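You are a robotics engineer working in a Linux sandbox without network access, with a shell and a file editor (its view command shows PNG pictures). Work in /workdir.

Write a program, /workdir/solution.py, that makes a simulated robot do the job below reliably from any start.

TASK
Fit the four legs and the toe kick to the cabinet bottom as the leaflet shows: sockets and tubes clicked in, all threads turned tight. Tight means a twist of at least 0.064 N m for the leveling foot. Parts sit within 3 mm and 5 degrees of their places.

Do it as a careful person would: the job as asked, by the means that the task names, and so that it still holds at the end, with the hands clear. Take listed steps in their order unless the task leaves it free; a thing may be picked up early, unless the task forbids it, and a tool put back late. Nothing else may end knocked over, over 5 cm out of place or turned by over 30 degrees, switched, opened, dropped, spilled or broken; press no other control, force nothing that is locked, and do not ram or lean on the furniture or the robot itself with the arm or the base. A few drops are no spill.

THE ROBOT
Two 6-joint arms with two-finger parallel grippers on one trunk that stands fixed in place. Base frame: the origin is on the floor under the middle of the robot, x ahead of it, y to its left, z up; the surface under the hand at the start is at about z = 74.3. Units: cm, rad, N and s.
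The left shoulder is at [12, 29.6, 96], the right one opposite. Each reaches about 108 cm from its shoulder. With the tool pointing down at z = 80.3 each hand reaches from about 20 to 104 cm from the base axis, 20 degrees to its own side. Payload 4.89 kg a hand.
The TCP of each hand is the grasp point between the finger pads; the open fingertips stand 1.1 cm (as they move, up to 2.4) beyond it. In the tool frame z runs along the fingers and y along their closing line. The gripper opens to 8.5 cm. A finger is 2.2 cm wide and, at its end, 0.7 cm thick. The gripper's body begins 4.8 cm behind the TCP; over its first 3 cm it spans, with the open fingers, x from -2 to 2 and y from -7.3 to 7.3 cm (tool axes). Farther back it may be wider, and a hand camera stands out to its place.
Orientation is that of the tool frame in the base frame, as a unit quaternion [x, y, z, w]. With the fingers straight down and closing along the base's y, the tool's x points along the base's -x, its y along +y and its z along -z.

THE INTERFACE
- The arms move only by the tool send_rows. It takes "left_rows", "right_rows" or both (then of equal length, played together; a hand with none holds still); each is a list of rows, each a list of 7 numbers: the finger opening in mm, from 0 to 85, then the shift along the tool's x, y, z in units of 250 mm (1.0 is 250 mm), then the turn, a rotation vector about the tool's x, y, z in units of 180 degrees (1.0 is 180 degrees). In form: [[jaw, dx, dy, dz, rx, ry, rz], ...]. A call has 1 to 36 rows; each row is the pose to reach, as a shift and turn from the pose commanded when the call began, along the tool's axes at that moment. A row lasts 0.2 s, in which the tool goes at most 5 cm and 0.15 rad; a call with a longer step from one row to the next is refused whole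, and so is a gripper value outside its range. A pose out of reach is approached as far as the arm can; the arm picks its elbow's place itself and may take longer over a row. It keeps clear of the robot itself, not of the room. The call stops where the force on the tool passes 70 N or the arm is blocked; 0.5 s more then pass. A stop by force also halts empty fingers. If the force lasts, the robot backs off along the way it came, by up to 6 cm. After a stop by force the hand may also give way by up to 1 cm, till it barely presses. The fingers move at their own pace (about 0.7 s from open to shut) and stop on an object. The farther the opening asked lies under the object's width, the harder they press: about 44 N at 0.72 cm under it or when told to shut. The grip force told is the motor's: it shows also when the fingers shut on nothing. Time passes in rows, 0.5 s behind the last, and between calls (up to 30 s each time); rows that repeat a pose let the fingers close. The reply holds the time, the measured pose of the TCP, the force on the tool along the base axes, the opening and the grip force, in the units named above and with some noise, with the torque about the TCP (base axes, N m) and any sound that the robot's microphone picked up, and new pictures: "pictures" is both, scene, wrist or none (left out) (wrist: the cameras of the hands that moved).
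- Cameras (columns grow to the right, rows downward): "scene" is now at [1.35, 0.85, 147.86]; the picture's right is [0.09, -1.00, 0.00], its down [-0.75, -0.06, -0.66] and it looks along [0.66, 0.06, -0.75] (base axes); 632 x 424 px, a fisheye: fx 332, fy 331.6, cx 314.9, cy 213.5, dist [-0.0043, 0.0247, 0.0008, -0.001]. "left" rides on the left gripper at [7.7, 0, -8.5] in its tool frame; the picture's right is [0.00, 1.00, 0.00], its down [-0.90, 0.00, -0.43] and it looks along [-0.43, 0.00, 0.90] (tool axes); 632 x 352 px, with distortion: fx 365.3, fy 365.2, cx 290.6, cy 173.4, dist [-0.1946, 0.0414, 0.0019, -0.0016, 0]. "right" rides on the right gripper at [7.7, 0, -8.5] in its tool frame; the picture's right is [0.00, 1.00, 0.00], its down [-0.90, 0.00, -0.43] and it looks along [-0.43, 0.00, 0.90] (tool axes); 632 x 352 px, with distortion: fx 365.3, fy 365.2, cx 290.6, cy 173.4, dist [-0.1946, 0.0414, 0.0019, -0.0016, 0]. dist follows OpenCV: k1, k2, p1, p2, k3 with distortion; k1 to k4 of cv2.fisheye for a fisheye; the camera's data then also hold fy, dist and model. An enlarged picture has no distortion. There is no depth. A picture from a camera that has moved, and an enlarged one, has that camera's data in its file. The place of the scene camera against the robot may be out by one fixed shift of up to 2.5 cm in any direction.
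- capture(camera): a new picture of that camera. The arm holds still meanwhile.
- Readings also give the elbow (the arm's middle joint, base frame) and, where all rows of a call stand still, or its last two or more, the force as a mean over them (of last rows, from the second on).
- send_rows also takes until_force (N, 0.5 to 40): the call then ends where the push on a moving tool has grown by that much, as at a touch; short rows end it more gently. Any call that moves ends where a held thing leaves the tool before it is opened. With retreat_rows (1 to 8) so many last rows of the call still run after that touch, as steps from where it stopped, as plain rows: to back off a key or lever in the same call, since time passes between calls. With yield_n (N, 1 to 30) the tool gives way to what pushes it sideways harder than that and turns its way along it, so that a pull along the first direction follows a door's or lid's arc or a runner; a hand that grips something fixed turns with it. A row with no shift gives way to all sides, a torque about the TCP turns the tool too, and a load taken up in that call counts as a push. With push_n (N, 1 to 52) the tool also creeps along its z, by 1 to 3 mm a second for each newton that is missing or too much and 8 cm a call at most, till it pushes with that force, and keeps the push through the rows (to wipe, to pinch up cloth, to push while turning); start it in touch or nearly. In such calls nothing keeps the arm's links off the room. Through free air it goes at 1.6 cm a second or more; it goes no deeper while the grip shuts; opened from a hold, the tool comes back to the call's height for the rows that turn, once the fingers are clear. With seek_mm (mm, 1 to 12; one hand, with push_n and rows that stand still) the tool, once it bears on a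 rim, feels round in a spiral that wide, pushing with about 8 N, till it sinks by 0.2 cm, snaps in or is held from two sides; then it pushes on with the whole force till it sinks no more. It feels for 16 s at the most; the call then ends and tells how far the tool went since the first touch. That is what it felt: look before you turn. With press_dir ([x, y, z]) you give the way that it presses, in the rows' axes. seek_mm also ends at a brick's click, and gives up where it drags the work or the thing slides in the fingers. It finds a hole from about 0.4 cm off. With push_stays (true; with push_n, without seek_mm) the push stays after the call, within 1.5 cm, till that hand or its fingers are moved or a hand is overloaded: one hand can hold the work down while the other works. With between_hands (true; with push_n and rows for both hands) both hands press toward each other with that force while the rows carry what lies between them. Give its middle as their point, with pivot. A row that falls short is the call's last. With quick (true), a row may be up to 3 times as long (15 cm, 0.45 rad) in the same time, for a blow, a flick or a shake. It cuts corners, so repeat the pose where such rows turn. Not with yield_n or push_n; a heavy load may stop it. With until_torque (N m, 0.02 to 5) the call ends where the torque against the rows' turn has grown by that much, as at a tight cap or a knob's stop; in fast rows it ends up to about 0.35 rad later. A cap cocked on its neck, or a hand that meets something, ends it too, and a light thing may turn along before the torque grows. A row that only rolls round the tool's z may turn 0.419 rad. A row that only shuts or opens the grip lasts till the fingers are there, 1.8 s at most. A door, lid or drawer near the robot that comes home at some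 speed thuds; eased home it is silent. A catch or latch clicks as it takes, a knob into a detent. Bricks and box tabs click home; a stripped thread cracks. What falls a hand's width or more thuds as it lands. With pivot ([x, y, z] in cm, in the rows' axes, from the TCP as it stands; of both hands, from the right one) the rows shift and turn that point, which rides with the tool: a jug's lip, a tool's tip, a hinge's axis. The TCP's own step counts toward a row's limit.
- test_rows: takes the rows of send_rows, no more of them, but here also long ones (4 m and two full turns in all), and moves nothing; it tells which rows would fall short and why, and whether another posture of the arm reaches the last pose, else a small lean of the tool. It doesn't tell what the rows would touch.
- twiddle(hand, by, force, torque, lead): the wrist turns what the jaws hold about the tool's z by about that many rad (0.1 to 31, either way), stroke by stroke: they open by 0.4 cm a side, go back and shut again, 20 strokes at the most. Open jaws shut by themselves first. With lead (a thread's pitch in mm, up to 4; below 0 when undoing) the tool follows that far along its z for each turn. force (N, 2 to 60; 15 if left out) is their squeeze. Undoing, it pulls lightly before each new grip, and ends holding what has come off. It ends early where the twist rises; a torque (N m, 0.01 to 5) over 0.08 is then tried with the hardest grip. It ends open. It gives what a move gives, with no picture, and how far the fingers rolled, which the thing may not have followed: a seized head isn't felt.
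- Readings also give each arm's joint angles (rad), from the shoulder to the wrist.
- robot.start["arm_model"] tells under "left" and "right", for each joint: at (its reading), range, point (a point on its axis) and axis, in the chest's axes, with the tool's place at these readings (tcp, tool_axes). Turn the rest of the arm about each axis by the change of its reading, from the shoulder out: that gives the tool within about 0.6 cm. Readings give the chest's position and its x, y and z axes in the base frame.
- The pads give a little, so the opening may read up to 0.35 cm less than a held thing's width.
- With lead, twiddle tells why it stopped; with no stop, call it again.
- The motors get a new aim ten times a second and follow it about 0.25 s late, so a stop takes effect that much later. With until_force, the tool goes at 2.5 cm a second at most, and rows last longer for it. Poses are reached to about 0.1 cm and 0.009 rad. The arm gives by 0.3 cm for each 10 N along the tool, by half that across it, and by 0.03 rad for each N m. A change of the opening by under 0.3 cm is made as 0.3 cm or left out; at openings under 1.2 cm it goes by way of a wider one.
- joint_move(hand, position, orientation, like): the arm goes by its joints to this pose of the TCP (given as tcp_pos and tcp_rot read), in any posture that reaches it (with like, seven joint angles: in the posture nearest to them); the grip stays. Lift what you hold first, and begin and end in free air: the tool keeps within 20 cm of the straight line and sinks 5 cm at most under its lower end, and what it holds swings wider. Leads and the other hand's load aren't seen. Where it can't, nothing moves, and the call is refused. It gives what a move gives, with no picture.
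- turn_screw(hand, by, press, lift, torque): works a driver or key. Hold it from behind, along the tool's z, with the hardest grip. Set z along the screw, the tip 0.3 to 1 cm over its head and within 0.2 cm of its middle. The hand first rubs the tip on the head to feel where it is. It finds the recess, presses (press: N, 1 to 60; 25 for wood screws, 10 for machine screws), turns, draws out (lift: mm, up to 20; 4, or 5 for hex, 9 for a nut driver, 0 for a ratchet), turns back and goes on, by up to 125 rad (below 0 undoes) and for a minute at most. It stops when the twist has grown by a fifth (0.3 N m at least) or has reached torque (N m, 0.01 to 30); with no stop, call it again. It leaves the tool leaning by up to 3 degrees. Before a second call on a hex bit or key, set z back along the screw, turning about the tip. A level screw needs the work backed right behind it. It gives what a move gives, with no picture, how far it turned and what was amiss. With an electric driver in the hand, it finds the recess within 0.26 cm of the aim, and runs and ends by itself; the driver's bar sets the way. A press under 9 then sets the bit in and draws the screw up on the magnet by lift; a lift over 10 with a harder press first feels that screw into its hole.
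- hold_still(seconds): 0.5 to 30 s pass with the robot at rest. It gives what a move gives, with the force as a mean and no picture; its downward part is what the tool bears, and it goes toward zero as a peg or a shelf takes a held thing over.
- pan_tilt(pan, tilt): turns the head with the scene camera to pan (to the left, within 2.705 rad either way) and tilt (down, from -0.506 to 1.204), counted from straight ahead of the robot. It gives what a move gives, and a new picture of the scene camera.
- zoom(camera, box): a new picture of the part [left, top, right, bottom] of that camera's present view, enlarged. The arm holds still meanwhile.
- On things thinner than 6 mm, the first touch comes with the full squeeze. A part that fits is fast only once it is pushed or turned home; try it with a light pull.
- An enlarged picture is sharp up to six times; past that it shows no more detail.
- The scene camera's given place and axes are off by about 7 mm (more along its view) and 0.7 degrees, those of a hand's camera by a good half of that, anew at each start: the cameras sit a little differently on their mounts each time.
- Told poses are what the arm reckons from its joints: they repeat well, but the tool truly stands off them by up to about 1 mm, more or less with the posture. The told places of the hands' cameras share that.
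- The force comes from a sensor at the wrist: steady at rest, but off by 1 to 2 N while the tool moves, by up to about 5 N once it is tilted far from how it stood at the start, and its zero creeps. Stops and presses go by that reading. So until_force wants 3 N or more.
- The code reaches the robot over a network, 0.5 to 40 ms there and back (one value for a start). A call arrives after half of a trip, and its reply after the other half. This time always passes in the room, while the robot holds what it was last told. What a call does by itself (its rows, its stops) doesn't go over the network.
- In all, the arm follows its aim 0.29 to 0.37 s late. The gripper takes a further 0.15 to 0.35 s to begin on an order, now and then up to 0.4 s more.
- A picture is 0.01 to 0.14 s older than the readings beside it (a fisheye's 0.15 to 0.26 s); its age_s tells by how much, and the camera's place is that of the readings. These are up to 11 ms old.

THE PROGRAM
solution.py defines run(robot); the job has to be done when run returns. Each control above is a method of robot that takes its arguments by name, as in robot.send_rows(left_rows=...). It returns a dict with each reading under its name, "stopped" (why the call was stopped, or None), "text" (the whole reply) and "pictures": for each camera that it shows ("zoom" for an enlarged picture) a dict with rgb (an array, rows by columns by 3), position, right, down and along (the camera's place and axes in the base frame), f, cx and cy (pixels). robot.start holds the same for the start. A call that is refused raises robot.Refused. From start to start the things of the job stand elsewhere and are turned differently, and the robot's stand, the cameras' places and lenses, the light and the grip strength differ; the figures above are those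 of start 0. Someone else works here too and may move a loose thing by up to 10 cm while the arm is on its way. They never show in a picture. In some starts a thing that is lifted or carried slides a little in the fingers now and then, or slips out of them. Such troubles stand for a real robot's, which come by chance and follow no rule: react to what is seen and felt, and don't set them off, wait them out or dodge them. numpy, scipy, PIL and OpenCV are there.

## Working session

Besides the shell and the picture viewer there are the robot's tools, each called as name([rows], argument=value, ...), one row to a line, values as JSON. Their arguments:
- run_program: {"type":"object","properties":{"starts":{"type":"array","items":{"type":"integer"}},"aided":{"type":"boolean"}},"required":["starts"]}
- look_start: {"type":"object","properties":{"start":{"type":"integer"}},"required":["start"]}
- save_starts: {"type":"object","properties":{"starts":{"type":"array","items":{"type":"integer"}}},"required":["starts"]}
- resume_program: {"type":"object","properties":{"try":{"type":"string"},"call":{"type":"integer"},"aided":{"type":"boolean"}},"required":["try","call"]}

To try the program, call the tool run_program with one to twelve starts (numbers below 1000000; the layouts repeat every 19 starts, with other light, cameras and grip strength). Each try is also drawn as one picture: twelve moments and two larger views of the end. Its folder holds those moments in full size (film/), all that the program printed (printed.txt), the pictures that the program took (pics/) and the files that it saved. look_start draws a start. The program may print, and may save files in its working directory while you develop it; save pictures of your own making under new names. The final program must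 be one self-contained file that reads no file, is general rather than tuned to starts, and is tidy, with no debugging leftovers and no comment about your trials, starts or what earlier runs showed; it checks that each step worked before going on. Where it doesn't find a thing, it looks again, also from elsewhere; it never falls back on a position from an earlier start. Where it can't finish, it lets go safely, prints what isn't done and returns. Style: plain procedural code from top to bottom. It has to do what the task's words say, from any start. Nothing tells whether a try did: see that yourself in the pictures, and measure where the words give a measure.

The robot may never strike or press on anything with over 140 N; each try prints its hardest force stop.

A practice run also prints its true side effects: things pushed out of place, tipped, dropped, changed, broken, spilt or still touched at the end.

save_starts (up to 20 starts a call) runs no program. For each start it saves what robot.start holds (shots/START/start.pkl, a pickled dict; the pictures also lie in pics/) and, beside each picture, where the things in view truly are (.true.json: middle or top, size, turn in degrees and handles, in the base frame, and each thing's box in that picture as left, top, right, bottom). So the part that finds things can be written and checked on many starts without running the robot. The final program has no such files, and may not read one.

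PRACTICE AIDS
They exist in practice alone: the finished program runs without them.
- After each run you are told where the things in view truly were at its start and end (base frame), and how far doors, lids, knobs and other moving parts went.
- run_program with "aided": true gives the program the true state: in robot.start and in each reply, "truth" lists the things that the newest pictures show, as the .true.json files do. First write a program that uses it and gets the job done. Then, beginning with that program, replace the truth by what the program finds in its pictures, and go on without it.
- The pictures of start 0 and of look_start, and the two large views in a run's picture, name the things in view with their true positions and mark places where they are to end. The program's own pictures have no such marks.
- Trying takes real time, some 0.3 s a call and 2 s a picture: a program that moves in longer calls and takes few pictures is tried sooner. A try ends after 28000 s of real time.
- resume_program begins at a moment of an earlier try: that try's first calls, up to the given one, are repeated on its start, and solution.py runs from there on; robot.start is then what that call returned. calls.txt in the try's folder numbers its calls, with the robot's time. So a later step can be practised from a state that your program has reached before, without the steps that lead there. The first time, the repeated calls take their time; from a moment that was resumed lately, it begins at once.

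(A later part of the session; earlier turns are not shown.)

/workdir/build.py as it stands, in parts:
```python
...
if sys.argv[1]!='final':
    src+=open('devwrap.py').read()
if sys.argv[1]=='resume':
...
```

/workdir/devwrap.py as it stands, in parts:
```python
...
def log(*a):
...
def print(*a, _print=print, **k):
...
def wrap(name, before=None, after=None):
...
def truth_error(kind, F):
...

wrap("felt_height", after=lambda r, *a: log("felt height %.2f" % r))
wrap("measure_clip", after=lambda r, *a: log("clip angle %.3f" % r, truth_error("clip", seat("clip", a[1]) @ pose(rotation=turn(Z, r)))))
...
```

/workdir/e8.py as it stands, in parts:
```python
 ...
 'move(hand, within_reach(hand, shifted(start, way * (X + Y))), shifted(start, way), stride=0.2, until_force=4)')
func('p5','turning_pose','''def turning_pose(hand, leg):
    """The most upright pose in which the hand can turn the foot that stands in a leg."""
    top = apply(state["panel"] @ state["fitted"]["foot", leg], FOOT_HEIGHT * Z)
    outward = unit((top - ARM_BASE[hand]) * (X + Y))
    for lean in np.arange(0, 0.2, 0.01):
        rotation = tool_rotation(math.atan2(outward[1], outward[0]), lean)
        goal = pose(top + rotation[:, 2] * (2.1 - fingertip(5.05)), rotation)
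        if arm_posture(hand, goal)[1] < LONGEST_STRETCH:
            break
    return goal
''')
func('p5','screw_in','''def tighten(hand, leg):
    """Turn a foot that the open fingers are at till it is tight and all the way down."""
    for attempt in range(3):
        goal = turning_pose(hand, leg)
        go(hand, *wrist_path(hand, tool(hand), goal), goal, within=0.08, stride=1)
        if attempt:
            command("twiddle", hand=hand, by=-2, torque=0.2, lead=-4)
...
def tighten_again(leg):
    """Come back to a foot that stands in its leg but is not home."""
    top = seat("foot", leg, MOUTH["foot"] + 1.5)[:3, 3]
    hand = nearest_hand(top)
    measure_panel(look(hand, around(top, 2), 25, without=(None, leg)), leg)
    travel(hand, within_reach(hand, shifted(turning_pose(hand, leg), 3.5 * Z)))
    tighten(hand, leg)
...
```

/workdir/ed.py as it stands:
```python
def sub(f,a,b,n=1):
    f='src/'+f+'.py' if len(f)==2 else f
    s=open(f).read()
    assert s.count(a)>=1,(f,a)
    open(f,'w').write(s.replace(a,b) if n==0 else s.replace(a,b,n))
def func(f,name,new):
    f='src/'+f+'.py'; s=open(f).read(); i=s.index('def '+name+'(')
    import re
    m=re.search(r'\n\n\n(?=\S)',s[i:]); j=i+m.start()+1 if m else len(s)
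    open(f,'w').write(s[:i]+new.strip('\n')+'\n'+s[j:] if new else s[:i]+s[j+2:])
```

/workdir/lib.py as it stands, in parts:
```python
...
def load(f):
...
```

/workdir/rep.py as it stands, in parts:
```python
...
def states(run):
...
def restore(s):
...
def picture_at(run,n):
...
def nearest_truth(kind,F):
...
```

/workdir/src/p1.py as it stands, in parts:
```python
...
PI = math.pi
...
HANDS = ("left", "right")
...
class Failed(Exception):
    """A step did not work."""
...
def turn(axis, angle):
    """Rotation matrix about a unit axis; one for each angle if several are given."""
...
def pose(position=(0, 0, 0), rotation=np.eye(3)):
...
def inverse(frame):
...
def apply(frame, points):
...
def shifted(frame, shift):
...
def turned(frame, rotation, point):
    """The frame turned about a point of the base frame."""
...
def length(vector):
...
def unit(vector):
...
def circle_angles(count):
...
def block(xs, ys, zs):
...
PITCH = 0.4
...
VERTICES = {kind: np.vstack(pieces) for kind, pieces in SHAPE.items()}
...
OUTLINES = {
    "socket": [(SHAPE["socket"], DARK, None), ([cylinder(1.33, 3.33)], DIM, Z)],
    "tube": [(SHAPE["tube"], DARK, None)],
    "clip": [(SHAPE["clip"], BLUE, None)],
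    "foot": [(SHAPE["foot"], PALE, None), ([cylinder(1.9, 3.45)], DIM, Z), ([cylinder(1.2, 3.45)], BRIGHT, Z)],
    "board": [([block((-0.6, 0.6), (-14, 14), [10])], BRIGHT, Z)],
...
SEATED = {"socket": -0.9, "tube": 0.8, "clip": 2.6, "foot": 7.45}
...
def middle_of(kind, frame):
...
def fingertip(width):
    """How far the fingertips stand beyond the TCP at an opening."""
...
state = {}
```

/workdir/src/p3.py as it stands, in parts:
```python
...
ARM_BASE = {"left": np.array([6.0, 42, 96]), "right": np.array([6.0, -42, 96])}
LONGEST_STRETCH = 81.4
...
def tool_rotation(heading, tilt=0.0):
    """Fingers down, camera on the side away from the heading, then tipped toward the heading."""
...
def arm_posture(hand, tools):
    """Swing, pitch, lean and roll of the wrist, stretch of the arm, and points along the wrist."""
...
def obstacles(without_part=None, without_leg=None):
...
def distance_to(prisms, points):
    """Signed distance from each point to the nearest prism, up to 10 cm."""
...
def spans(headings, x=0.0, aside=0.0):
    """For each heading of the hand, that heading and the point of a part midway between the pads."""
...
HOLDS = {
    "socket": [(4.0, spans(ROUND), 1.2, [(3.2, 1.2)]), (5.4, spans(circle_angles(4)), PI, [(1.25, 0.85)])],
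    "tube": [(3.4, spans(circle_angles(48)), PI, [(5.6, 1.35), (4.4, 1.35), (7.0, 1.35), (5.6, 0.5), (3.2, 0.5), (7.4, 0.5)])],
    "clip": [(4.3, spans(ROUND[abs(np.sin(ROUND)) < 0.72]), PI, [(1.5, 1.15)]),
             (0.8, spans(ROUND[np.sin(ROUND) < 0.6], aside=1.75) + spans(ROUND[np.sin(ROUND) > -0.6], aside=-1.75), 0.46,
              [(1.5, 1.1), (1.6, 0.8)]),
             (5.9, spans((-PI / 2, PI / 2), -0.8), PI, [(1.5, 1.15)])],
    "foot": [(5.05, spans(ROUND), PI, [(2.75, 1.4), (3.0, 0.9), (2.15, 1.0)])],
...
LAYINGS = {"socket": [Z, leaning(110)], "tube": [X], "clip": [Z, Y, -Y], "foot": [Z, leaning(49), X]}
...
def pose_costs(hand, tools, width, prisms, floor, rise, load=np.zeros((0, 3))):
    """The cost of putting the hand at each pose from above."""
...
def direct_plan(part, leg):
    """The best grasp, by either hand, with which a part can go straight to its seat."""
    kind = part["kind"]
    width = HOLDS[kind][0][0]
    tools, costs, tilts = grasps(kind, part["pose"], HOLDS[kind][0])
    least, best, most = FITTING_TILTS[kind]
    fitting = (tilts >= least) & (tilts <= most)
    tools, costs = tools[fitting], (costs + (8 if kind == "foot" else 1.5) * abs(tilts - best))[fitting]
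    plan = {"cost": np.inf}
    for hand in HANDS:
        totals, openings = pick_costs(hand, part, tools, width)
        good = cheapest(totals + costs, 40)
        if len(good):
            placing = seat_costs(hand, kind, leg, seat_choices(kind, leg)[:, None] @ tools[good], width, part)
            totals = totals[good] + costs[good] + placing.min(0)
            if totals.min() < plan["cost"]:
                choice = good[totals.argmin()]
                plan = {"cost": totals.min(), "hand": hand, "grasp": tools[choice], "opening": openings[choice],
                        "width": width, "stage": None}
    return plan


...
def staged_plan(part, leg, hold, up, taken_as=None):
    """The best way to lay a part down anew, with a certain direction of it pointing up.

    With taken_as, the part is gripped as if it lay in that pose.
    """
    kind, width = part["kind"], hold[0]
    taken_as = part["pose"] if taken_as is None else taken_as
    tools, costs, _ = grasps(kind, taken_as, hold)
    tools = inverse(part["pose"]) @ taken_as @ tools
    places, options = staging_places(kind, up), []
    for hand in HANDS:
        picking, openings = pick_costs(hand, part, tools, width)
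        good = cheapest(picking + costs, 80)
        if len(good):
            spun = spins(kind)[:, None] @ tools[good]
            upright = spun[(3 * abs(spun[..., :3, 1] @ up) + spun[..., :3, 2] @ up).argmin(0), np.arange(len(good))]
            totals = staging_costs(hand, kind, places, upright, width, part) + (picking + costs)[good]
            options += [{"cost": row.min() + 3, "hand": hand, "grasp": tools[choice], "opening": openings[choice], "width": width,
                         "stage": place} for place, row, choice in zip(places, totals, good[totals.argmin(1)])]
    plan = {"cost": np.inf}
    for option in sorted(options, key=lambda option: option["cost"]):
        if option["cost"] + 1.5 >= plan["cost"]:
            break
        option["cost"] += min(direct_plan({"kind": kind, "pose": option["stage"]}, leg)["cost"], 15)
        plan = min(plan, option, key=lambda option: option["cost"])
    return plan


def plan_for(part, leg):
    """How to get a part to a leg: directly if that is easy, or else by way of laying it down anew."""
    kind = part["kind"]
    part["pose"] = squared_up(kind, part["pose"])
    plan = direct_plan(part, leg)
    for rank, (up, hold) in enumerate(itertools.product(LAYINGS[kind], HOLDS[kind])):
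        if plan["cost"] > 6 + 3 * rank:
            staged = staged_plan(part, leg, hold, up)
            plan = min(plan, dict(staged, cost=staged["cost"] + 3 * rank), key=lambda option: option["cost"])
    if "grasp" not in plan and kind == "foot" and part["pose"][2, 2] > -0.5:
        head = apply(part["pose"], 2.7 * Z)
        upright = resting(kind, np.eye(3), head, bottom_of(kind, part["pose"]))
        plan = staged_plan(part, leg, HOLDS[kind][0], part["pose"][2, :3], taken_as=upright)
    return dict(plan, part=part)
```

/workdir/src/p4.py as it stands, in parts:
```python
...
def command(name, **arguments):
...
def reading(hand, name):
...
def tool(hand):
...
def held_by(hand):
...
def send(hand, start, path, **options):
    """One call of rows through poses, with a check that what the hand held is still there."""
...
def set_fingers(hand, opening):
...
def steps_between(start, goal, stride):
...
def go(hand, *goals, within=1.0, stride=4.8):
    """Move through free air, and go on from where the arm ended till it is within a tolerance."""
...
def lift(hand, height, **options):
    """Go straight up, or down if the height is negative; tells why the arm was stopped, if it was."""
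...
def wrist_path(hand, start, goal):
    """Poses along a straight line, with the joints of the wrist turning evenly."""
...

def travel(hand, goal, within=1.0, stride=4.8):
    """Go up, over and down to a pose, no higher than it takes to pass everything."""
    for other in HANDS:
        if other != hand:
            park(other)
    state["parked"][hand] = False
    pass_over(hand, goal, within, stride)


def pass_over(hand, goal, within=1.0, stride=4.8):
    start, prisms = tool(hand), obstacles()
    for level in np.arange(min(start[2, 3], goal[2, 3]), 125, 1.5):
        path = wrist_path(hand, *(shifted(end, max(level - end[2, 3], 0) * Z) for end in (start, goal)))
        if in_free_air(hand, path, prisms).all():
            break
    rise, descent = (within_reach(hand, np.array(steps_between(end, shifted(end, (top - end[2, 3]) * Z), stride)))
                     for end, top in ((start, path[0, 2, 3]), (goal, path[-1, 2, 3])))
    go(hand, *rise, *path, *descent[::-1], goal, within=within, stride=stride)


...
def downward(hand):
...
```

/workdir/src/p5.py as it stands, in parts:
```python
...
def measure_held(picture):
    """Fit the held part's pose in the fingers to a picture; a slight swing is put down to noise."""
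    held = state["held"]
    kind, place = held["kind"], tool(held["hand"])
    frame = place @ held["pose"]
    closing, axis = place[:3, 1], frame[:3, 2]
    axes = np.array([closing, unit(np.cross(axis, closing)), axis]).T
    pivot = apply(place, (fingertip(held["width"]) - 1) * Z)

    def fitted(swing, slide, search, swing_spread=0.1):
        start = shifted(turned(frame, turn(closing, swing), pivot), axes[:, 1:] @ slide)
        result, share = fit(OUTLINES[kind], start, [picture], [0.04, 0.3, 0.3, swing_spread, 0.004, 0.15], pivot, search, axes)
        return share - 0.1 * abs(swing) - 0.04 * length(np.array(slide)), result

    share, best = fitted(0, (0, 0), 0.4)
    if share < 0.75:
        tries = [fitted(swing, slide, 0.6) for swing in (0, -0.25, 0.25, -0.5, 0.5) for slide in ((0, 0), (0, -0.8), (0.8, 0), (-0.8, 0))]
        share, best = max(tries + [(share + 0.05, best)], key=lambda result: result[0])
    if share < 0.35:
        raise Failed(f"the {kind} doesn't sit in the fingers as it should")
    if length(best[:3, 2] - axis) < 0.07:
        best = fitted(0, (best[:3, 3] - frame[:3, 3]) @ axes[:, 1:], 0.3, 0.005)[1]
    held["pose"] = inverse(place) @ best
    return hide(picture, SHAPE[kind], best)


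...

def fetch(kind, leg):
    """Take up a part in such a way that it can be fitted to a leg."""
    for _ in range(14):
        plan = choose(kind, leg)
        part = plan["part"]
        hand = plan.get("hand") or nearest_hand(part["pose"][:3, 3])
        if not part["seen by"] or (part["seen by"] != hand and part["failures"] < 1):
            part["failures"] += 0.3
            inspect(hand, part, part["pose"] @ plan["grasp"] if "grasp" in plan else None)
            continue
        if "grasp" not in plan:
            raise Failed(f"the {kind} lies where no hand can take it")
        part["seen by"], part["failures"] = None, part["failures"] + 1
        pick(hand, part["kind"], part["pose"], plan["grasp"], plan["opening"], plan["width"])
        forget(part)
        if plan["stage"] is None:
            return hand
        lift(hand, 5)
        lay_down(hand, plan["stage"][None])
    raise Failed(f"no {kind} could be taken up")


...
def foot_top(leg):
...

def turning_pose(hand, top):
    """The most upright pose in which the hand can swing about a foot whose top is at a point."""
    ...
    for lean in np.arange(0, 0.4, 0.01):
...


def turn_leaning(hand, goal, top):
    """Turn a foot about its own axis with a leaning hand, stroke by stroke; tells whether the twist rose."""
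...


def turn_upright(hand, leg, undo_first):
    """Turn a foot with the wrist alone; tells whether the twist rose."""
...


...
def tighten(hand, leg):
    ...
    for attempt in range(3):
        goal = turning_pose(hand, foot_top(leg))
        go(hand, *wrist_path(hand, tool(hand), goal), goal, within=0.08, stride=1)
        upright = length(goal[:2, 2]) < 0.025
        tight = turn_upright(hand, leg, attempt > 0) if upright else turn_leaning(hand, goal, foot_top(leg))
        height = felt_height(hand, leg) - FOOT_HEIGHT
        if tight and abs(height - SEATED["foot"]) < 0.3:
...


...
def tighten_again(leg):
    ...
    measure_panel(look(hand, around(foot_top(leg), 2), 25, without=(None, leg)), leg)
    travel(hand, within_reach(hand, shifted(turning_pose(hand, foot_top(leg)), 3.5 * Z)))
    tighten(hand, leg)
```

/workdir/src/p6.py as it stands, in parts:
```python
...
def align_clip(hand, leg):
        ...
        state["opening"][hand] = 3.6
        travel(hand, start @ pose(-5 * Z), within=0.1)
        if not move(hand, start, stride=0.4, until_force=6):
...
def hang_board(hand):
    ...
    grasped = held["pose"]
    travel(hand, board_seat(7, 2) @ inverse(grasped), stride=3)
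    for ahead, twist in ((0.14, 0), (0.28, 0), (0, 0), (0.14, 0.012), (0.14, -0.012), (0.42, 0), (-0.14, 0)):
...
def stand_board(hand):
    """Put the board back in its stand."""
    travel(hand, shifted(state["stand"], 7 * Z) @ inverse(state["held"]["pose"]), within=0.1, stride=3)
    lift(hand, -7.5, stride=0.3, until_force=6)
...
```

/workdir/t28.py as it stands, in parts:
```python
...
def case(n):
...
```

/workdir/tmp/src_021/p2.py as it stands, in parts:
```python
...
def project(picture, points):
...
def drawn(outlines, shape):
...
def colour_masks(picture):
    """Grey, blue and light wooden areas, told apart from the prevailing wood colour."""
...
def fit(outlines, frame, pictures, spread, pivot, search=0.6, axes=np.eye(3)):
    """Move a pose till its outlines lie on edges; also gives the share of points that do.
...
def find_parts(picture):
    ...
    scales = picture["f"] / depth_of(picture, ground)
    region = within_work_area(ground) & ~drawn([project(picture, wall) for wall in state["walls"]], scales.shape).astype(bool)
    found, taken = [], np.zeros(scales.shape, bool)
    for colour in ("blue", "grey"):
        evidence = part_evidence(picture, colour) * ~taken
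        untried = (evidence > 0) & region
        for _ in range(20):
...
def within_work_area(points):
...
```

View /workdir/tmp/a.png

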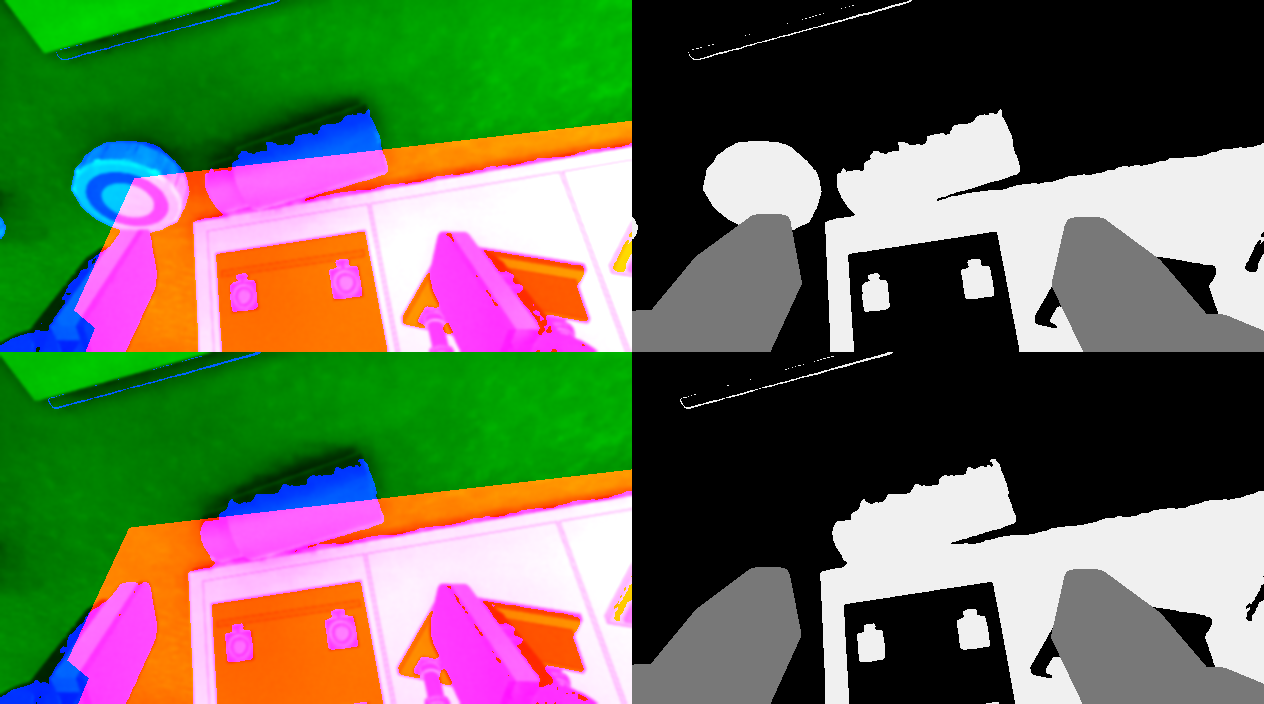

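```bash
cd /workdir && cp -r src tmp/src_028 && python3 - <<'EOF'
from ed import *
sub('p2','''    region = within_work_area(ground) & ~drawn([project(picture, wall) for wall in state["walls"]], scales.shape).astype(bool)
    found, taken = [], np.zeros(scales.shape, bool)
''','''    near_wall, on_wall = (drawn([project(picture, wall + back * X) for wall in state["walls"]], scales.shape) > 0 for back in (0, 3))
    found, taken = [], on_wall | near_wall & (colour_masks(picture)["light"] > 1.05)
''')
sub('p2','untried = (evidence > 0) & region','untried = (evidence > 0) & within_work_area(ground)')
EOF
python3 t30.py; cat > t31.py <<'EOF'
exec(open('rep.py').read())
def both(picture):
    held = state["held"]
    kind, place = held["kind"], tool(held["hand"])
    frame = place @ held["pose"]
    closing, axis = place[:3, 1], frame[:3, 2]
    axes = np.array([closing, unit(np.cross(axis, closing)), axis]).T
    pivot = apply(place, (fingertip(held["width"]) - 1) * Z)
    def fitted(swing, slide, search, swing_spread=0.1):
        start = shifted(turned(frame, turn(closing, swing), pivot), axes[:, 1:] @ slide)
        result, share = fit(OUTLINES[kind], start, [picture], [0.04, 0.3, 0.3, swing_spread, 0.004, 0.15], pivot, search, axes)
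        return share - 0.1 * abs(swing) - 0.04 * length(np.array(slide)), result
    share, best = fitted(0, (0, 0), 0.4)
    if share < 0.75:
        tries = [fitted(swing, slide, 0.6) for swing in (0, -0.25, 0.25, -0.5, 0.5) for slide in ((0, 0), (0, -0.8), (0.8, 0), (-0.8, 0))]
        share, best = max(tries + [(share + 0.05, best)], key=lambda result: result[0])
    s2,b2=fitted(0, (best[:3, 3] - frame[:3, 3]) @ axes[:, 1:], 0.3, 0.005)
    s3,b3=fitted(0, (0,0), 0.4, 0.005)
    return '%s swing %.1f share %.2f e%s | straight %.2f e%s | %.2f e%s'%(kind,57.3*length(best[:3,2]-axis),share,nearest_truth(kind,best)[0],s2,nearest_truth(kind,b2)[0],s3,nearest_truth(kind,b3)[0])
for run,n in (('019_start4',80),('020_start5',57),('021_start1',313),('021_start16',73),('021_start18',229),('025_start45',156),('025_start48',214),('028_start57',144)):
    restore([s for s in states(run) if s[0]==n and s[1]=='held'][0])
    print(run,n,both(picture_at(run,n)))
print('synthetic')
rng=np.random.default_rng(0)
for run in ('028_start50','028_start57'):
  for s in [s for s in states(run) if s[1]=='held'][::2]:
    restore(s); pic=picture_at(run,s[0]); h=state['held']
    a=rng.choice([-1,1])*rng.choice([0.1,0.15,0.2])
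    h['pose']=turned(h['pose'],turn(Y,a),(fingertip(h["width"]) - 1) * Z)
    print('%.1f'%(a*57.3),both(pic))
EOF
python3 t31.py
```

```text
   seed (np.int64(343), np.int64(153)) ['socket', 'tube'] ('tube', np.float64(0.68))
   seed (np.int64(101), np.int64(183)) ['foot'] ('foot', np.float64(1.06))
168 edges 0.6285714285714286 cover (np.float64(0.8839422259983007), np.float64(0.6845088161209067))
   seed (np.int64(328), np.int64(155)) ['socket', 'tube'] ('tube', np.float64(0.69))
192 edges 0.6187050359712231 cover (np.float64(0.9017857142857143), np.float64(0.6945781871467448))
019_start4 80 socket swing 7.0 share 0.75 e[-0.04 -0.19  0.75] | straight 0.56 e[-0.02 -0.19  0.67] | 0.57 e[-0.02 -0.19  0.67]
020_start5 57 socket swing 4.2 share 0.80 e[ 0.04 -0.04  0.14] | straight 0.65 e[ 0.04 -0.04  0.09] | 0.66 e[ 0.04 -0.04  0.09]
021_start1 313 clip swing 13.7 share 1.00 e[ 0.14 -0.13 -0.16] | straight 0.40 e[ 0.14 -0.12 -0.71] | 0.36 e[ 0.2  -0.12 -0.75]
021_start16 73 socket swing 4.4 share 0.84 e[-0.01  0.03  0.17] | straight 0.75 e[-0.01  0.02  0.13] | 0.76 e[-0.01  0.02  0.12]
021_start18 229 clip swing 18.1 share 1.00 e[0.02 0.13 0.04] | straight 0.47 e[-0.08  0.12 -0.57] | 0.44 e[ 0.02  0.02 -0.56]
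025_start45 156 tube swing 8.8 share 0.84 e[-0.12  0.08  0.56] | straight 0.70 e[ 0.04 -0.    0.2 ] | 0.68 e[0.01 0.02 0.25]
025_start48 214 tube swing 6.1 share 0.76 e[ 0.02  0.11 -0.08] | straight 0.66 e[-0.05  0.1  -0.32] | 0.72 e[-0.03  0.11 -0.09]
028_start57 144 tube swing 8.2 share 0.82 e[ 0.35 -0.1  -0.42] | straight 0.72 e[ 0.08 -0.01  0.05] | 0.71 e[ 0.1  -0.01  0.01]
synthetic
8.6 socket swing 8.5 share 0.99 e[-0.05 -0.05 -0.08] | straight 0.67 e[-0.18 -0.17  0.16] | 0.67 e[-0.22 -0.21  0.22]
5.7 socket swing 4.4 share 0.87 e[0.04 0.05 0.08] | straight 0.68 e[-0.05  0.06  0.18] | 0.71 e[-0.06  0.06  0.19]
-5.7 tube swing 4.8 share 0.82 e[0.1  0.08 0.15] | straight 0.76 e[-0.18  0.13  0.49] | 0.71 e[-0.03  0.11  0.21]
-5.7 tube swing 4.8 share 0.80 e[0.12 0.   0.12] | straight 0.71 e[-0.06  0.09  0.4 ] | 0.73 e[0.03 0.07 0.18]
-11.5 tube swing 13.5 share 0.78 e[ 0.16 -0.02 -0.21] | straight 0.51 e[-0.32  0.05  0.64] | 0.45 e[-0.11  0.05  0.05]
11.5 clip swing 9.8 share 0.96 e[-0.06 -0.18  0.16] | straight 0.49 e[-0.31 -0.56  0.88] | 0.45 e[-0.31 -0.57  0.88]
8.6 foot swing 8.7 share 0.99 e[ 0.09  0.1  -0.02] | straight 0.58 e[-0.32  0.32  0.28] | 0.58 e[-0.38  0.35  0.32]
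11.5 foot swing 7.6 share 0.93 e[-0.09 -0.   -0.19] | straight 0.52 e[ 0.06  0.07 -0.58] | 0.52 e[ 0.02  0.04 -0.5 ]
8.6 socket swing 9.7 share 0.79 e[ 0.01 -0.02 -0.05] | straight 0.83 e[-0.03 -0.04  0.04] | 0.85 e[-0.04 -0.04  0.05]
11.5 socket swing 12.3 share 0.93 e[0.09 0.03 0.01] | straight 0.72 e[-0.08  0.06  0.2 ] | 0.76 e[-0.12  0.05  0.25]
-11.5 tube swing 9.1 share 0.77 e[ 0.11 -0.02  0.07] | straight 0.61 e[-0.3   0.17  0.65] | 0.51 e[-0.06  0.11  0.01]
5.7 tube swing 7.3 share 0.91 e[ 0.43 -0.08  0.07] | straight 0.71 e[ 0.62 -0.15  0.04] | 0.69 e[ 0.52 -0.12  0.07]
-11.5 tube swing 9.6 share 0.77 e[ 0.07 -0.02 -0.  ] | straight 0.60 e[-0.29  0.24  0.5 ] | 0.62 e[-0.1   0.05 -0.18]
5.7 tube swing 3.5 share 0.78 e[0.1  0.01 0.08] | straight 0.76 e[ 0.16  0.03 -0.08] | 0.74 e[0.13 0.02 0.02]
11.5 clip swing 11.0 share 0.96 e[ 0.    0.01 -0.02] | straight 0.68 e[-0.22 -0.14  0.68] | 0.70 e[-0.23 -0.15  0.69]
5.7 foot swing 5.6 share 0.83 e[-0.    0.05 -0.03] | straight 0.56 e[-0.33 -0.04  0.16] | 0.60 e[-0.37 -0.05  0.19]
-11.5 foot swing 11.4 share 1.00 e[ 0.03 -0.   -0.04] | straight 0.53 e[ 0.29 -0.25 -0.27] | 0.50 e[ 0.29 -0.28 -0.27]
```

```bash
cd /workdir && cat t27.py; python3 t27.py | cut -c1-200; grep -h "LOOP\|NONE" tmp/t28.txt | grep socket | cut -c1-150
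```

```text
import glob,re
tot=0
for f in sorted(glob.glob('runs/0[12]*/dev.txt')):
    L=open(f).read().split('\n'); last=None; kind=None; n=0
    for l in L:
        m=re.search(r'======== (?:install )?(\w+)',l)
        if m: kind=m[1]
        if ' picked ' in l: last=l; n+=1; tot+=1
        if 'left the tool' in l and 'send_rows' in l:
            print(f[5:-8],kind,'pick#',n,last[:50],'|',re.sub(r'send_rows|F \[.*T \[.*?\]|  +',' ',l)[:150])
        m=re.search(r'held (\w+) share [\d.]+ moved \[(.*?)\] \[(.*?)\]',l)
        if m and max(abs(float(v)) for v in m[2].split())>0.45: print('   slide',f[5:-8],'pick#',n,m[0])
print(tot)
   slide 011_start0 pick# 6 held tube share 0.81 moved [ 0.56 -0.07 -0.32] [ 0.  -2.6  7.9]
   slide 011_start0 pick# 8 held tube share 0.93 moved [ 0.77 -0.11 -0.48] [-0.7 -2.4  0.1]
   slide 016_start17 pick# 1 held socket share 0.82 moved [ 0.12  0.   -1.03] [ 0.  -4.8 -0.3]
016_start17 tube pick# 10 [213 t479] picked [65.53  2.55 78.76] w 3.35 | [214 t480]   l {} [65.29 4.8 82.94]   w 0.0 ['stopped in row 5 (left hand): the held thing left the tool']
016_start3 socket pick# 1 [41 t91] picked [52.51 55.92 77.98] w 3.92 | [42 t95]   l {} [69.91 8.59 86.35]   w 0.0 ['stopped in row 17 (left hand): the held thing left the tool']
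016_start3 socket pick# 2 [53 t126] picked [66.46 18.26 80.1 ] w 3.81 | [54 t128]   l {} [72.36 13.89 85.29]   w 0.0 ['stopped in row 5 (left hand): the held thing left the tool']
019_start4 socket pick# 1 [40 t86] picked [85.53 44.4  78.  ] w 3.88 | [41 t88]   l {} [84.78 38.08 84.5 ]   w 0.0 ['stopped in row 5 (left hand): the held thing left the tool']
   slide 019_start4 pick# 3 held socket share 0.56 moved [-0.05 -0.27  0.61] [ 0.  -0.   0.3]
   slide 019_start4 pick# 3 held socket share 0.79 moved [-0.01  0.1  -0.58] [-0.   0.   2.2]
020_start11 board pick# 16 [320 t1059] picked [ 75.87 -21.36  83.29] w 1.2 | [322 t1062]   r {} [ 75.85 -21.34 97.08]   w 0.0 ['stopped in row 4 (right hand): the held thing left the tool']
020_start14 socket pick# 1 [39 t82] picked [80.69 31.8  78.04] w 3.8 | [40 t84]   l {} [79.72 25.85 84.44]   w 0.12 ['stopped in row 5 (left hand): the held thing left the tool']
021_start1 socket pick# 2 [58 t117] picked [56.   48.18 78.11] w 3.75 | [59 t120]   l {} [79.37 25.69 86.5 ]   w 2.67 ['stopped in row 14 (left hand): the held thing left the tool']
   slide 021_start1 pick# 5 held socket share 0.85 moved [0.39 1.08 0.08] [ 0.   0.1 -9.5]
021_start1 board pick# 17 [435 t1330] picked [ 80.91 -21.58  83.22] w 1.2 | [497 t1468]   r {} [ 51.86 -12.72 106.5 ]   w 0.0 ['heard: thud, thud', 'stopped in row 10 (right hand): the held thing left
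021_start15 socket pick# 1 [41 t89] picked [83.57 39.13 78.1 ] w 3.87 | [42 t93]   l {} [71.06 -6.54 86.46]   w 2.52 ['stopped in row 17 (left hand): the held thing left the tool']
021_start16 socket pick# 1 [40 t85] picked [90.54 35.47 78.28] w 3.93 | [41 t86]   l {} [89.15 31.94 84.65]   w 0.0 ['stopped in row 5 (left hand): the held thing left the tool']
021_start18 socket pick# 2 [55 t115] picked [86.95 59.07 78.16] w 3.8 | [56 t117]   l {} [84.87 52.75 84.58]   w 0.23 ['stopped in row 5 (left hand): the held thing left the tool']
025_start38 socket pick# 2 [59 t129] picked [74.71 42.23 78.24] w 3.8 | [60 t130]   l {} [75.26 35.64 84.6 ]   w 0.0 ['stopped in row 5 (left hand): the held thing left the tool']
025_start42 board pick# 17 [399 t1294] picked [ 86.11 -16.4   82.14] w 1.19 | [401 t1297]   r {} [ 86.04 -16.45 95.96]   w 0.0 ['stopped in row 4 (right hand): the held thing left the tool']
025_start49 tube pick# 7 [139 t290] picked [72.56 46.81 76.83] w 3.4 | [140 t292]   l {} [72.34 40.07 84.14]   w 0.0 ['stopped in row 8 (left hand): the held thing left the tool']
025_start49 tube pick# 10 [198 t427] picked [82.57 41.46 76.85] w 3.37 | [199 t429]   l {} [76.13 35.2 90.32]   w 0.0 ['heard: thud', 'stopped in row 9 (left hand): the held thing left the tool']
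028_start52 tube pick# 9 [170 t355] picked [69.44  6.12 78.97] w 3.35 | [171 t358]   l {} [59.49 10.7 87.52]   w 0.0 ['stopped in row 9 (left hand): the held thing left the tool']
028_start61 tube pick# 7 [153 t339] picked [92.93 41.2  76.8 ] w 3.41 | [155 t346]   l {} [70.32 12.55 93.32]   w 0.0 ['heard: thud', 'stopped in row 13 (left hand): the held thing left the tool']
829
2 socket step0 rest1 at [-2.6 -1.3] panel [81.5  1. ]: 28/w5.4 28/w5.4 28/w5.4 28/w5.4 28/w5.4 LOOP 8s
8 socket step2 rest1 at [ 7.3 -3.4] panel [76.5  1. ]: 28/w5.4 28/w5.4 28/w5.4 28/w5.4 28/w5.4 LOOP 8s
17 socket step0 rest1 at [8.5 8.3] panel [76.5 16. ]: 28/w5.4 28/w5.4 28/w5.4 28/w5.4 28/w5.4 LOOP 7s
26 socket step2 rest1 at [ 2.8 -3.3] panel [81.5  6. ]: 28/w5.4 28/w5.4 28/w5.4 28/w5.4 28/w5.4 LOOP 9s
32 socket step0 rest1 at [ 3.3 -3.8] panel [81.5 -4. ]: NONE 0s
46 socket step1 rest1 at [3.3 6.8] panel [71.5 16. ]: 28/w5.4 28/w5.4 28/w5.4 28/w5.4 28/w5.4 LOOP 8s
59 socket step0 rest1 at [10.6 -1.1] panel [76.5  6. ]: 28/w5.4 28/w5.4 28/w5.4 28/w5.4 28/w5.4 LOOP 8s
163 socket step0 rest1 at [-7.9  6. ] panel [71.5 16. ]: 28/w5.4 28/w5.4 28/w5.4 28/w5.4 28/w5.4 LOOP 9s
179 socket step0 rest1 at [-7.2 11.3] panel [81.5 16. ]: 28/w5.4 28/w5.4 28/w5.4 28/w5.4 28/w5.4 LOOP 5s
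234 socket step2 rest1 at [-11.4   1.8] panel [71.5 16. ]: 28/w5.4 28/w5.4 28/w5.4 28/w5.4 28/w5.4 LOOP 11s
243 socket step1 rest1 at [-2.9 -1.1] panel [81.5  6. ]: 28/w5.4 28/w5.4 28/w5.4 28/w5.4 28/w5.4 LOOP 8s
260 socket step3 rest1 at [-11.   10.8] panel [81.5 16. ]: 28/w5.4 28/w5.4 28/w5.4 28/w5.4 28/w5.4 LOOP 8s
263 socket step0 rest1 at [-6.5  1.9] panel [81.5  1. ]: 28/w5.4 28/w5.4 28/w5.4 28/w5.4 28/w5.4 LOOP 8s
292 socket step2 rest1 at [-5.5  0.3] panel [81.5 11. ]: 28/w5.4 28/w5.4 28/w5.4 28/w5.4 28/w5.4 LOOP 8s
298 socket step1 rest2 at [7.9 4. ] panel [71.5  6. ]: 28/w5.4 28/w5.4 28/w5.4 28/w5.4 28/w5.4 LOOP 7s
319 socket step0 rest2 at [11.3 -6.1] panel [81.5  1. ]: 28/w5.4 28/w5.4 28/w5.4 28/w5.4 28/w5.4 LOOP 7s
323 socket step3 rest1 at [7.8 1.4] panel [81.5  1. ]: 28/w5.4 28/w5.4 28/w5.4 28/w5.4 28/w5.4 LOOP 7s
329 socket step1 rest1 at [1.7 3.6] panel [76.5  1. ]: 28/w5.4 28/w5.4 28/w5.4 28/w5.4 28/w5.4 LOOP 10s
345 socket step1 rest2 at [9.7 9.3] panel [66.5 11. ]: 28/w5.4 28/w5.4 28/w5.4 28/w5.4 28/w5.4 LOOP 12s
349 socket step3 rest1 at [ 7.9 -3.4] panel [76.5  1. ]: NONE 1s
378 socket step2 rest1 at [-9.  -4.8] panel [76.5  6. ]: 28/w5.4 28/w5.4 28/w5.4 28/w5.4 28/w5.4 LOOP 8s
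```

```bash
cd /workdir && python3 - <<'EOF'
from ed import *
# swing rule
sub('p5','''    if length(best[:3, 2] - axis) < 0.07:
        best = fitted(0, (best[:3, 3] - frame[:3, 3]) @ axes[:, 1:], 0.3, 0.005)[1]
''','''    straight_share, straight = fitted(0, (best[:3, 3] - frame[:3, 3]) @ axes[:, 1:], 0.3, 0.005)
    if length(best[:3, 2] - axis) < 0.07 or share < straight_share + 0.15:
        best = straight
''')
sub('p5','a slight swing is put down to noise','a slight or doubtful swing is put down to noise')
# carrying speed
sub('p4','''def travel(hand, goal, within=1.0, stride=4.8):
    """Go up, over and down to a pose, no higher than it takes to pass everything."""
''','''def travel(hand, goal, within=1.0):
    """Go to a pose, with the other hand out of the way."""
''')
sub('p4','    pass_over(hand, goal, within, stride)','    pass_over(hand, goal, within)')
sub('p4','''def pass_over(hand, goal, within=1.0, stride=4.8):
    start, prisms = tool(hand), obstacles()
''','''def pass_over(hand, goal, within):
    """Go up, over and down, no higher than it takes to pass everything, and gently with a load."""
    start, prisms, stride = tool(hand), obstacles(), 2.4 if held_by(hand) else 4.8
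''')
sub('p6','@ inverse(grasped), stride=3)','@ inverse(grasped))')
sub('p6','within=0.1, stride=3)','within=0.1)')
# dragging
sub('p5','''def fetch(kind, leg):''','''def drag_out(part):
    """Draw a part that can't be gripped toward free room, with the shut fingers on its top."""
    prisms, points = obstacles(part), apply(part["pose"], VERTICES[part["kind"]])
    floor, top = points[:, 2].min(), points[:, 2].max()
    ways = 2.4 * turn(Z, circle_angles(24)) @ X
    room = distance_to(prisms[prisms[:, 7] > floor + 0.35], points + ways[:, None]).min(-1)
    way = ways[(room.clip(max=4) - 0.1 * ways[:, 0]).argmax()]
    heading, tilt, roll = (values.ravel() for values in np.meshgrid(circle_angles(12), np.arange(6) * 0.12, circle_angles(12)))
    rotations = tool_rotation(heading, tilt) @ turn(Z, roll)
    corners = block((-1.1, 1.1), (-0.7, 0.7), [fingertip(0)]) @ np.swapaxes(rotations, 1, 2)
    lowest = np.average(corners, 1, np.exp(-10 * corners[..., 2:]).repeat(3, 2))
    starts = pose(middle_of(part["kind"], part["pose"]) * (X + Y) + top * Z - way / 4 - lowest, rotations)
    costs = np.array([np.maximum(*(pose_costs(hand, shifted(starts, share * way), 0, prisms, floor, 3) for share in (0, 1))) + 2 * tilt
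                      for hand in HANDS])
    if not np.isfinite(costs.min()):
        raise Failed(f"the {part['kind']} lies where no hand can get at it")
    side, choice = np.unravel_index(costs.argmin(), costs.shape)
    hand = HANDS[side]
    state["opening"][hand] = 0
    travel(hand, shifted(starts[choice], 1.5 * Z), within=0.15)
    lift(hand, -2.5, stride=0.15, until_force=3.5)
    start = tool(hand)
    send(hand, start, steps_between(start, shifted(start, way), 0.2), push_n=4, press_dir=downward(hand))
    lift(hand, 3)


def fetch(kind, leg):''')
sub('p5','''        if "grasp" not in plan:
            raise Failed(f"the {kind} lies where no hand can take it")
        part["seen by"], part["failures"] = None, part["failures"] + 1
''','''        part["seen by"], part["failures"] = None, part["failures"] + 1
        if "grasp" not in plan:
            drag_out(part)
            continue
''')
# tightening
func('p5','turning_pose','''def turning_pose(hand, leg):
    """The most upright pose in which the hand can swing about a foot."""
    top = foot_top(leg)
    outward = unit((top - ARM_BASE[hand]) * (X + Y))
    for lean in np.arange(0, 0.4, 0.01):
        rotation = tool_rotation(math.atan2(outward[1], outward[0]), lean)
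        goal = pose(top + rotation[:, 2] * (2.1 - fingertip(5.05)), rotation)
        if all(arm_posture(hand, turned(goal, turn(Z, swing), top))[1] < LONGEST_STRETCH for swing in (-0.7, 0.7)):
            break
    return goal


def surround_foot(hand, leg):
    goal = turning_pose(hand, leg)
    go(hand, *wrist_path(hand, tool(hand), goal), goal, within=0.08, stride=1)
    return goal
''')
func('p5','turn_leaning','''def spin_down(hand, leg, undo_first):
    """Turn a foot with the upright wrist alone till it is nearly home."""
    start, foot = tool(hand), state["fitted"]["foot", leg]
    if undo_first and "come off" in command("twiddle", hand=hand, by=-2, torque=0.2, lead=-10 * PITCH)["text"]:
        del state["fitted"]["foot", leg]
        state["held"] = {"hand": hand, "kind": "foot", "width": 5.05, "pose": inverse(start) @ state["panel"] @ foot}
        state["opening"][hand] = 0
        raise Failed("the foot had not caught its thread")
    rest = (foot[2, 3] - SEATED["foot"]) * 2 * PI / PITCH
    command("twiddle", hand=hand, by=max(rest - 2, 0.1), torque=0.11, lead=10 * PITCH)
    state["opening"][hand] = reading(hand, "width")
    state["fitted"]["foot", leg] = shifted(foot, (tool(hand)[2, 3] - start[2, 3]) * Z)
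''')
func('p5','turn_upright','''def turn_tight(hand, leg):
    """Turn a foot about its axis in slow strokes; tells whether two in a row were ended by the twist."""
    goal, top, stops = surround_foot(hand, leg), foot_top(leg), 0
    for stroke in range(20):
        path = [shifted(turned(goal, turn(Z, 0.7 - angle), top), -(1.4 * stroke + angle) * PITCH / (2 * PI) * Z)
                for angle in np.arange(29) * 0.05]
        go(hand, *path[::-2], within=0.08)
        set_fingers(hand, 4.8)
        stopped = send(hand, path[0], path[1:], until_torque=0.09)["stopped"]
        set_fingers(hand, 6.4)
        if stopped and "torque" not in stopped:
            return False
        stops = stops + 1 if stopped else 0
        if stops == 2:
            return True
    return False
''')
sub('p5','''        goal = turning_pose(hand, foot_top(leg))
        go(hand, *wrist_path(hand, tool(hand), goal), goal, within=0.08, stride=1)
        upright = length(goal[:2, 2]) < 0.025
        tight = turn_upright(hand, leg, attempt > 0) if upright else turn_leaning(hand, goal, foot_top(leg))
''','''        lean = length(surround_foot(hand, leg)[:2, 2])
        if lean < 0.025:
            spin_down(hand, leg, attempt > 0)
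        tight = turn_tight(hand, leg)
''')
sub('p5','shifted(turning_pose(hand, foot_top(leg)), 3.5 * Z)','shifted(turning_pose(hand, leg), 3.5 * Z)')
# look-ahead
sub('p3','''        if option["cost"] + 1.5 >= plan["cost"]:
            break
        option["cost"] += min(direct_plan({"kind": kind, "pose": option["stage"]}, leg)["cost"], 15)
''','''        if option["cost"] + 1.5 >= plan["cost"] or again and plan["cost"] < 25:
            break
        laid = {"kind": kind, "pose": option["stage"]}
        onward = direct_plan(laid, leg)["cost"]
        again = onward > 15 and up[2] != LAYINGS[kind][0][2]
        if again:
            onward = min(staged_plan(laid, leg, other, LAYINGS[kind][0])["cost"] for other in HOLDS[kind])
        option["cost"] += min(onward, 30 if again else 15)
''')
sub('p3','''    plan = {"cost": np.inf}
    for option in sorted''','''    plan, again = {"cost": np.inf}, False
    for option in sorted''')
sub('p3','(5.9, spans((-PI / 2, PI / 2), -0.8), PI, [(1.5, 1.15)])]','(5.9, spans((-PI / 2, PI / 2), -0.8), PI, [(1.5, 1.15), (0.7, 1.0)])]')
EOF
export OMP_NUM_THREADS=1 OPENBLAS_NUM_THREADS=1; cat > t32.py <<'EOF'
exec(open('t28.py').read().split("if __name__")[0])
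for n in sys.argv[1:]: case(int(n))
EOF
grep "clip.*NONE" tmp/t28.txt | awk '{print $1}' | tr '\n' ' '; (timeout 550 python3 t32.py 2 8 17 32 298 349 > tmp/o1.txt &) ; timeout 550 python3 t32.py $(grep "clip.*NONE" tmp/t28.txt | awk '{print $1}' | head -5); sleep 60; cat tmp/o1.txt
```

```text
19 93 98 148 149 201 221 264 315 377 399 Traceback (most recent call last):
Traceback (most recent call last):
  File "/workdir/t32.py", line 1, in <module>
    exec(open('t28.py').read().split("if __name__")[0])
    ~~~~^^^^^^^^^^^^^^^^^^^^^^^^^^^^^^^^^^^^^^^^^^^^^^^
  File "<string>", line 2
    exec(open('t23.py').read().split("
                                     ^
SyntaxError: unterminated string literal (detected at line 2)
  File "/workdir/t32.py", line 1, in <module>
    exec(open('t28.py').read().split("if __name__")[0])
    ~~~~^^^^^^^^^^^^^^^^^^^^^^^^^^^^^^^^^^^^^^^^^^^^^^^
  File "<string>", line 2
    exec(open('t23.py').read().split("
                                     ^
SyntaxError: unterminated string literal (detected at line 2)
```

```bash
cd /workdir && export OMP_NUM_THREADS=1 OPENBLAS_NUM_THREADS=1; cat > t32.py <<'EOF'
exec(open('t28.py').read().rsplit("if __name__",1)[0])
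for n in sys.argv[1:]: case(int(n))
EOF
(timeout 500 python3 t32.py 2 8 17 32 298 349 > tmp/o1.txt &) ; timeout 500 python3 t32.py 19 93 98 148 149; sleep 45; cat tmp/o1.txt
```

```text
19 clip step9 rest1 at [-6.5  2.7] panel [71.5  6. ]: 27/w5.9 12/w5.9 1/w4.3 2s
93 clip step9 rest1 at [-10.9   5.6] panel [81.5 16. ]: 36/w5.9 13/w5.9 1/w4.3 2s
98 clip step9 rest1 at [ 3.7 -2.3] panel [66.5 16. ]: 35/w5.9 11/w5.9 1/w4.3 2s
148 clip step8 rest1 at [-7.8 -2.8] panel [61.5 11. ]: 32/w5.9 11/w5.9 1/w4.3 2s
149 clip step9 rest1 at [ 9.3 -3. ] panel [66.5 -4. ]: NONE 1s
2 socket step0 rest1 at [-2.6 -1.3] panel [81.5  1. ]: 21/w5.4 6/w4.0 1/w4.0 2s
8 socket step2 rest1 at [ 7.3 -3.4] panel [76.5  1. ]: 21/w5.4 8/w4.0 1/w4.0 1s
17 socket step0 rest1 at [8.5 8.3] panel [76.5 16. ]: 25/w5.4 8/w4.0 1/w4.0 2s
32 socket step0 rest1 at [ 3.3 -3.8] panel [81.5 -4. ]: NONE 0s
298 socket step1 rest2 at [7.9 4. ] panel [71.5  6. ]: 22/w5.4 8/w4.0 1/w4.0 1s
349 socket step3 rest1 at [ 7.9 -3.4] panel [76.5  1. ]: NONE 0s
```

```bash
cd /workdir && python3 - <<'EOF'
from ed import *
sub('p3','''        if option["cost"] + 1.5 >= plan["cost"] or again and plan["cost"] < 25:
            break
        laid = {"kind": kind, "pose": option["stage"]}
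        onward = direct_plan(laid, leg)["cost"]
        again = onward > 15 and up[2] != LAYINGS[kind][0][2]
        if again:
            onward = min(staged_plan(laid, leg, other, LAYINGS[kind][0])["cost"] for other in HOLDS[kind])
        option["cost"] += min(onward, 30 if again else 15)
''','''        if option["cost"] + 1.5 >= plan["cost"]:
            break
        option["cost"] += onward_cost({"kind": kind, "pose": option["stage"]}, leg, up)
''')
sub('p3','''    plan, again = {"cost": np.inf}, False
''','''    plan = {"cost": np.inf}
''')
sub('p3','''def plan_for(part, leg):''','''def onward_cost(laid, leg, up):
    """What it takes to go on with a part that was laid down; if not in the best way, it may be laid down again."""
    best_up, direct = LAYINGS[laid["kind"]][0], direct_plan(laid, leg)["cost"]
    if direct < 15 or up is best_up:
        return min(direct, 15)
    return min([30] + [staged_plan(laid, leg, hold, best_up)["cost"] for hold in HOLDS[laid["kind"]]])


def plan_for(part, leg):''')
s=open('devwrap.py').read()
s=s.replace('wrap("felt_height"','wrap("drag_out", before=lambda p: log("DRAG", truth_error(p["kind"], p["pose"])))\nwrap("felt_height"')
open('devwrap.py','w').write(s)
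EOF
export OMP_NUM_THREADS=1 OPENBLAS_NUM_THREADS=1; nohup python3 t28.py 0 400 > tmp/t28.txt 2>&1 &
cd /workdir; python3 build.py resume 028_start54 166
```

```text
resume at call 166 install
```

resume_program(try="028_start54", call=166, aided=true)

```text
start 54: the program ran to its end; ended at 460 s after 62 calls; force stops 0; side effects: none; picture: runs/029_start54/film.png
truly, at the start (base frame, cm): toe kick clip middle [56.7, -22.6, 75.2], turned 86.0 degrees; toe kick clip middle [72.4, -19.9, 75.2], turned 149.0 degrees; toe kick board middle [81.4, -16.5, 79.5], turned -90.0 degrees; leg socket middle [90.6, 35.5, 75.8], turned 174.0 degrees; leg tube middle [91.9, 15.3, 75.7], turned -86.0 degrees; leveling foot middle [72.4, -6.4, 75.7], turned -42.0 degrees; leg socket middle [86.9, 45.7, 75.8], turned 43.0 degrees; leg tube middle [76.2, 41.9, 75.7], turned 102.0 degrees; leveling foot middle [59.8, -35.7, 75.7], turned 8.0 degrees; leg socket middle [89.5, 63.1, 75.8], turned 135.0 degrees; leg tube middle [57.5, 48.2, 75.7], turned -128.0 degrees; leveling foot middle [92.3, -10.5, 75.7], turned 86.0 degrees; leg socket middle [61.4, 59.1, 75.8], turned 113.0 degrees; leg tube middle [68.1, 40.0, 75.7], turned -52.0 degrees; leveling foot middle [92.5, 0.8, 75.7], turned 121.0 degrees; cabinet bottom panel middle [71.5, 16.0, 75.2], turned -90.0 degrees
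truly, at the end (base frame, cm): toe kick clip middle [56.7, -22.6, 75.2], turned 86.0 degrees; toe kick clip middle [72.4, -19.9, 75.2], turned 149.0 degrees; toe kick board middle [81.4, -16.5, 79.5], turned -90.0 degrees; leg socket middle [80.7, 6.2, 77.0], turned 180.0 degrees; leg tube middle [93.6, 8.7, 75.7], turned -171.0 degrees; leveling foot middle [72.4, -6.4, 75.7], turned -42.0 degrees; leg socket middle [66.3, 25.8, 77.0], turned 0.0 degrees; leg tube middle [80.7, 25.8, 81.2], turned -177.0 degrees; leveling foot middle [59.8, -35.7, 75.7], turned 8.0 degrees; leg socket middle [66.3, 6.2, 77.0], turned 90.0 degrees; leg tube middle [80.7, 6.2, 81.2], turned 163.0 degrees; leveling foot middle [92.3, -10.5, 75.7], turned 86.0 degrees; leg socket middle [80.7, 25.8, 77.0], turned 90.0 degrees; leg tube middle [66.3, 6.2, 81.2], turned 158.0 degrees; leveling foot middle [73.6, 16.0, 77.8], turned 114.0 degrees
Trouble: the tube lies where no hand can get at it
Trouble: the tube lies where no hand can get at it
Trouble: the tube lies where no hand can get at it
Trouble: the tube lies where no hand can get at it
Trouble: the tube lies where no hand can get at it
Trouble: the tube lies where no hand can get at it
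Giving up, since a step failed six times. Not done: tube, clip, clip, foot, foot, foot, foot, toe kick.
END calls 62 time 460.4 cpu 26 fitted 7
```

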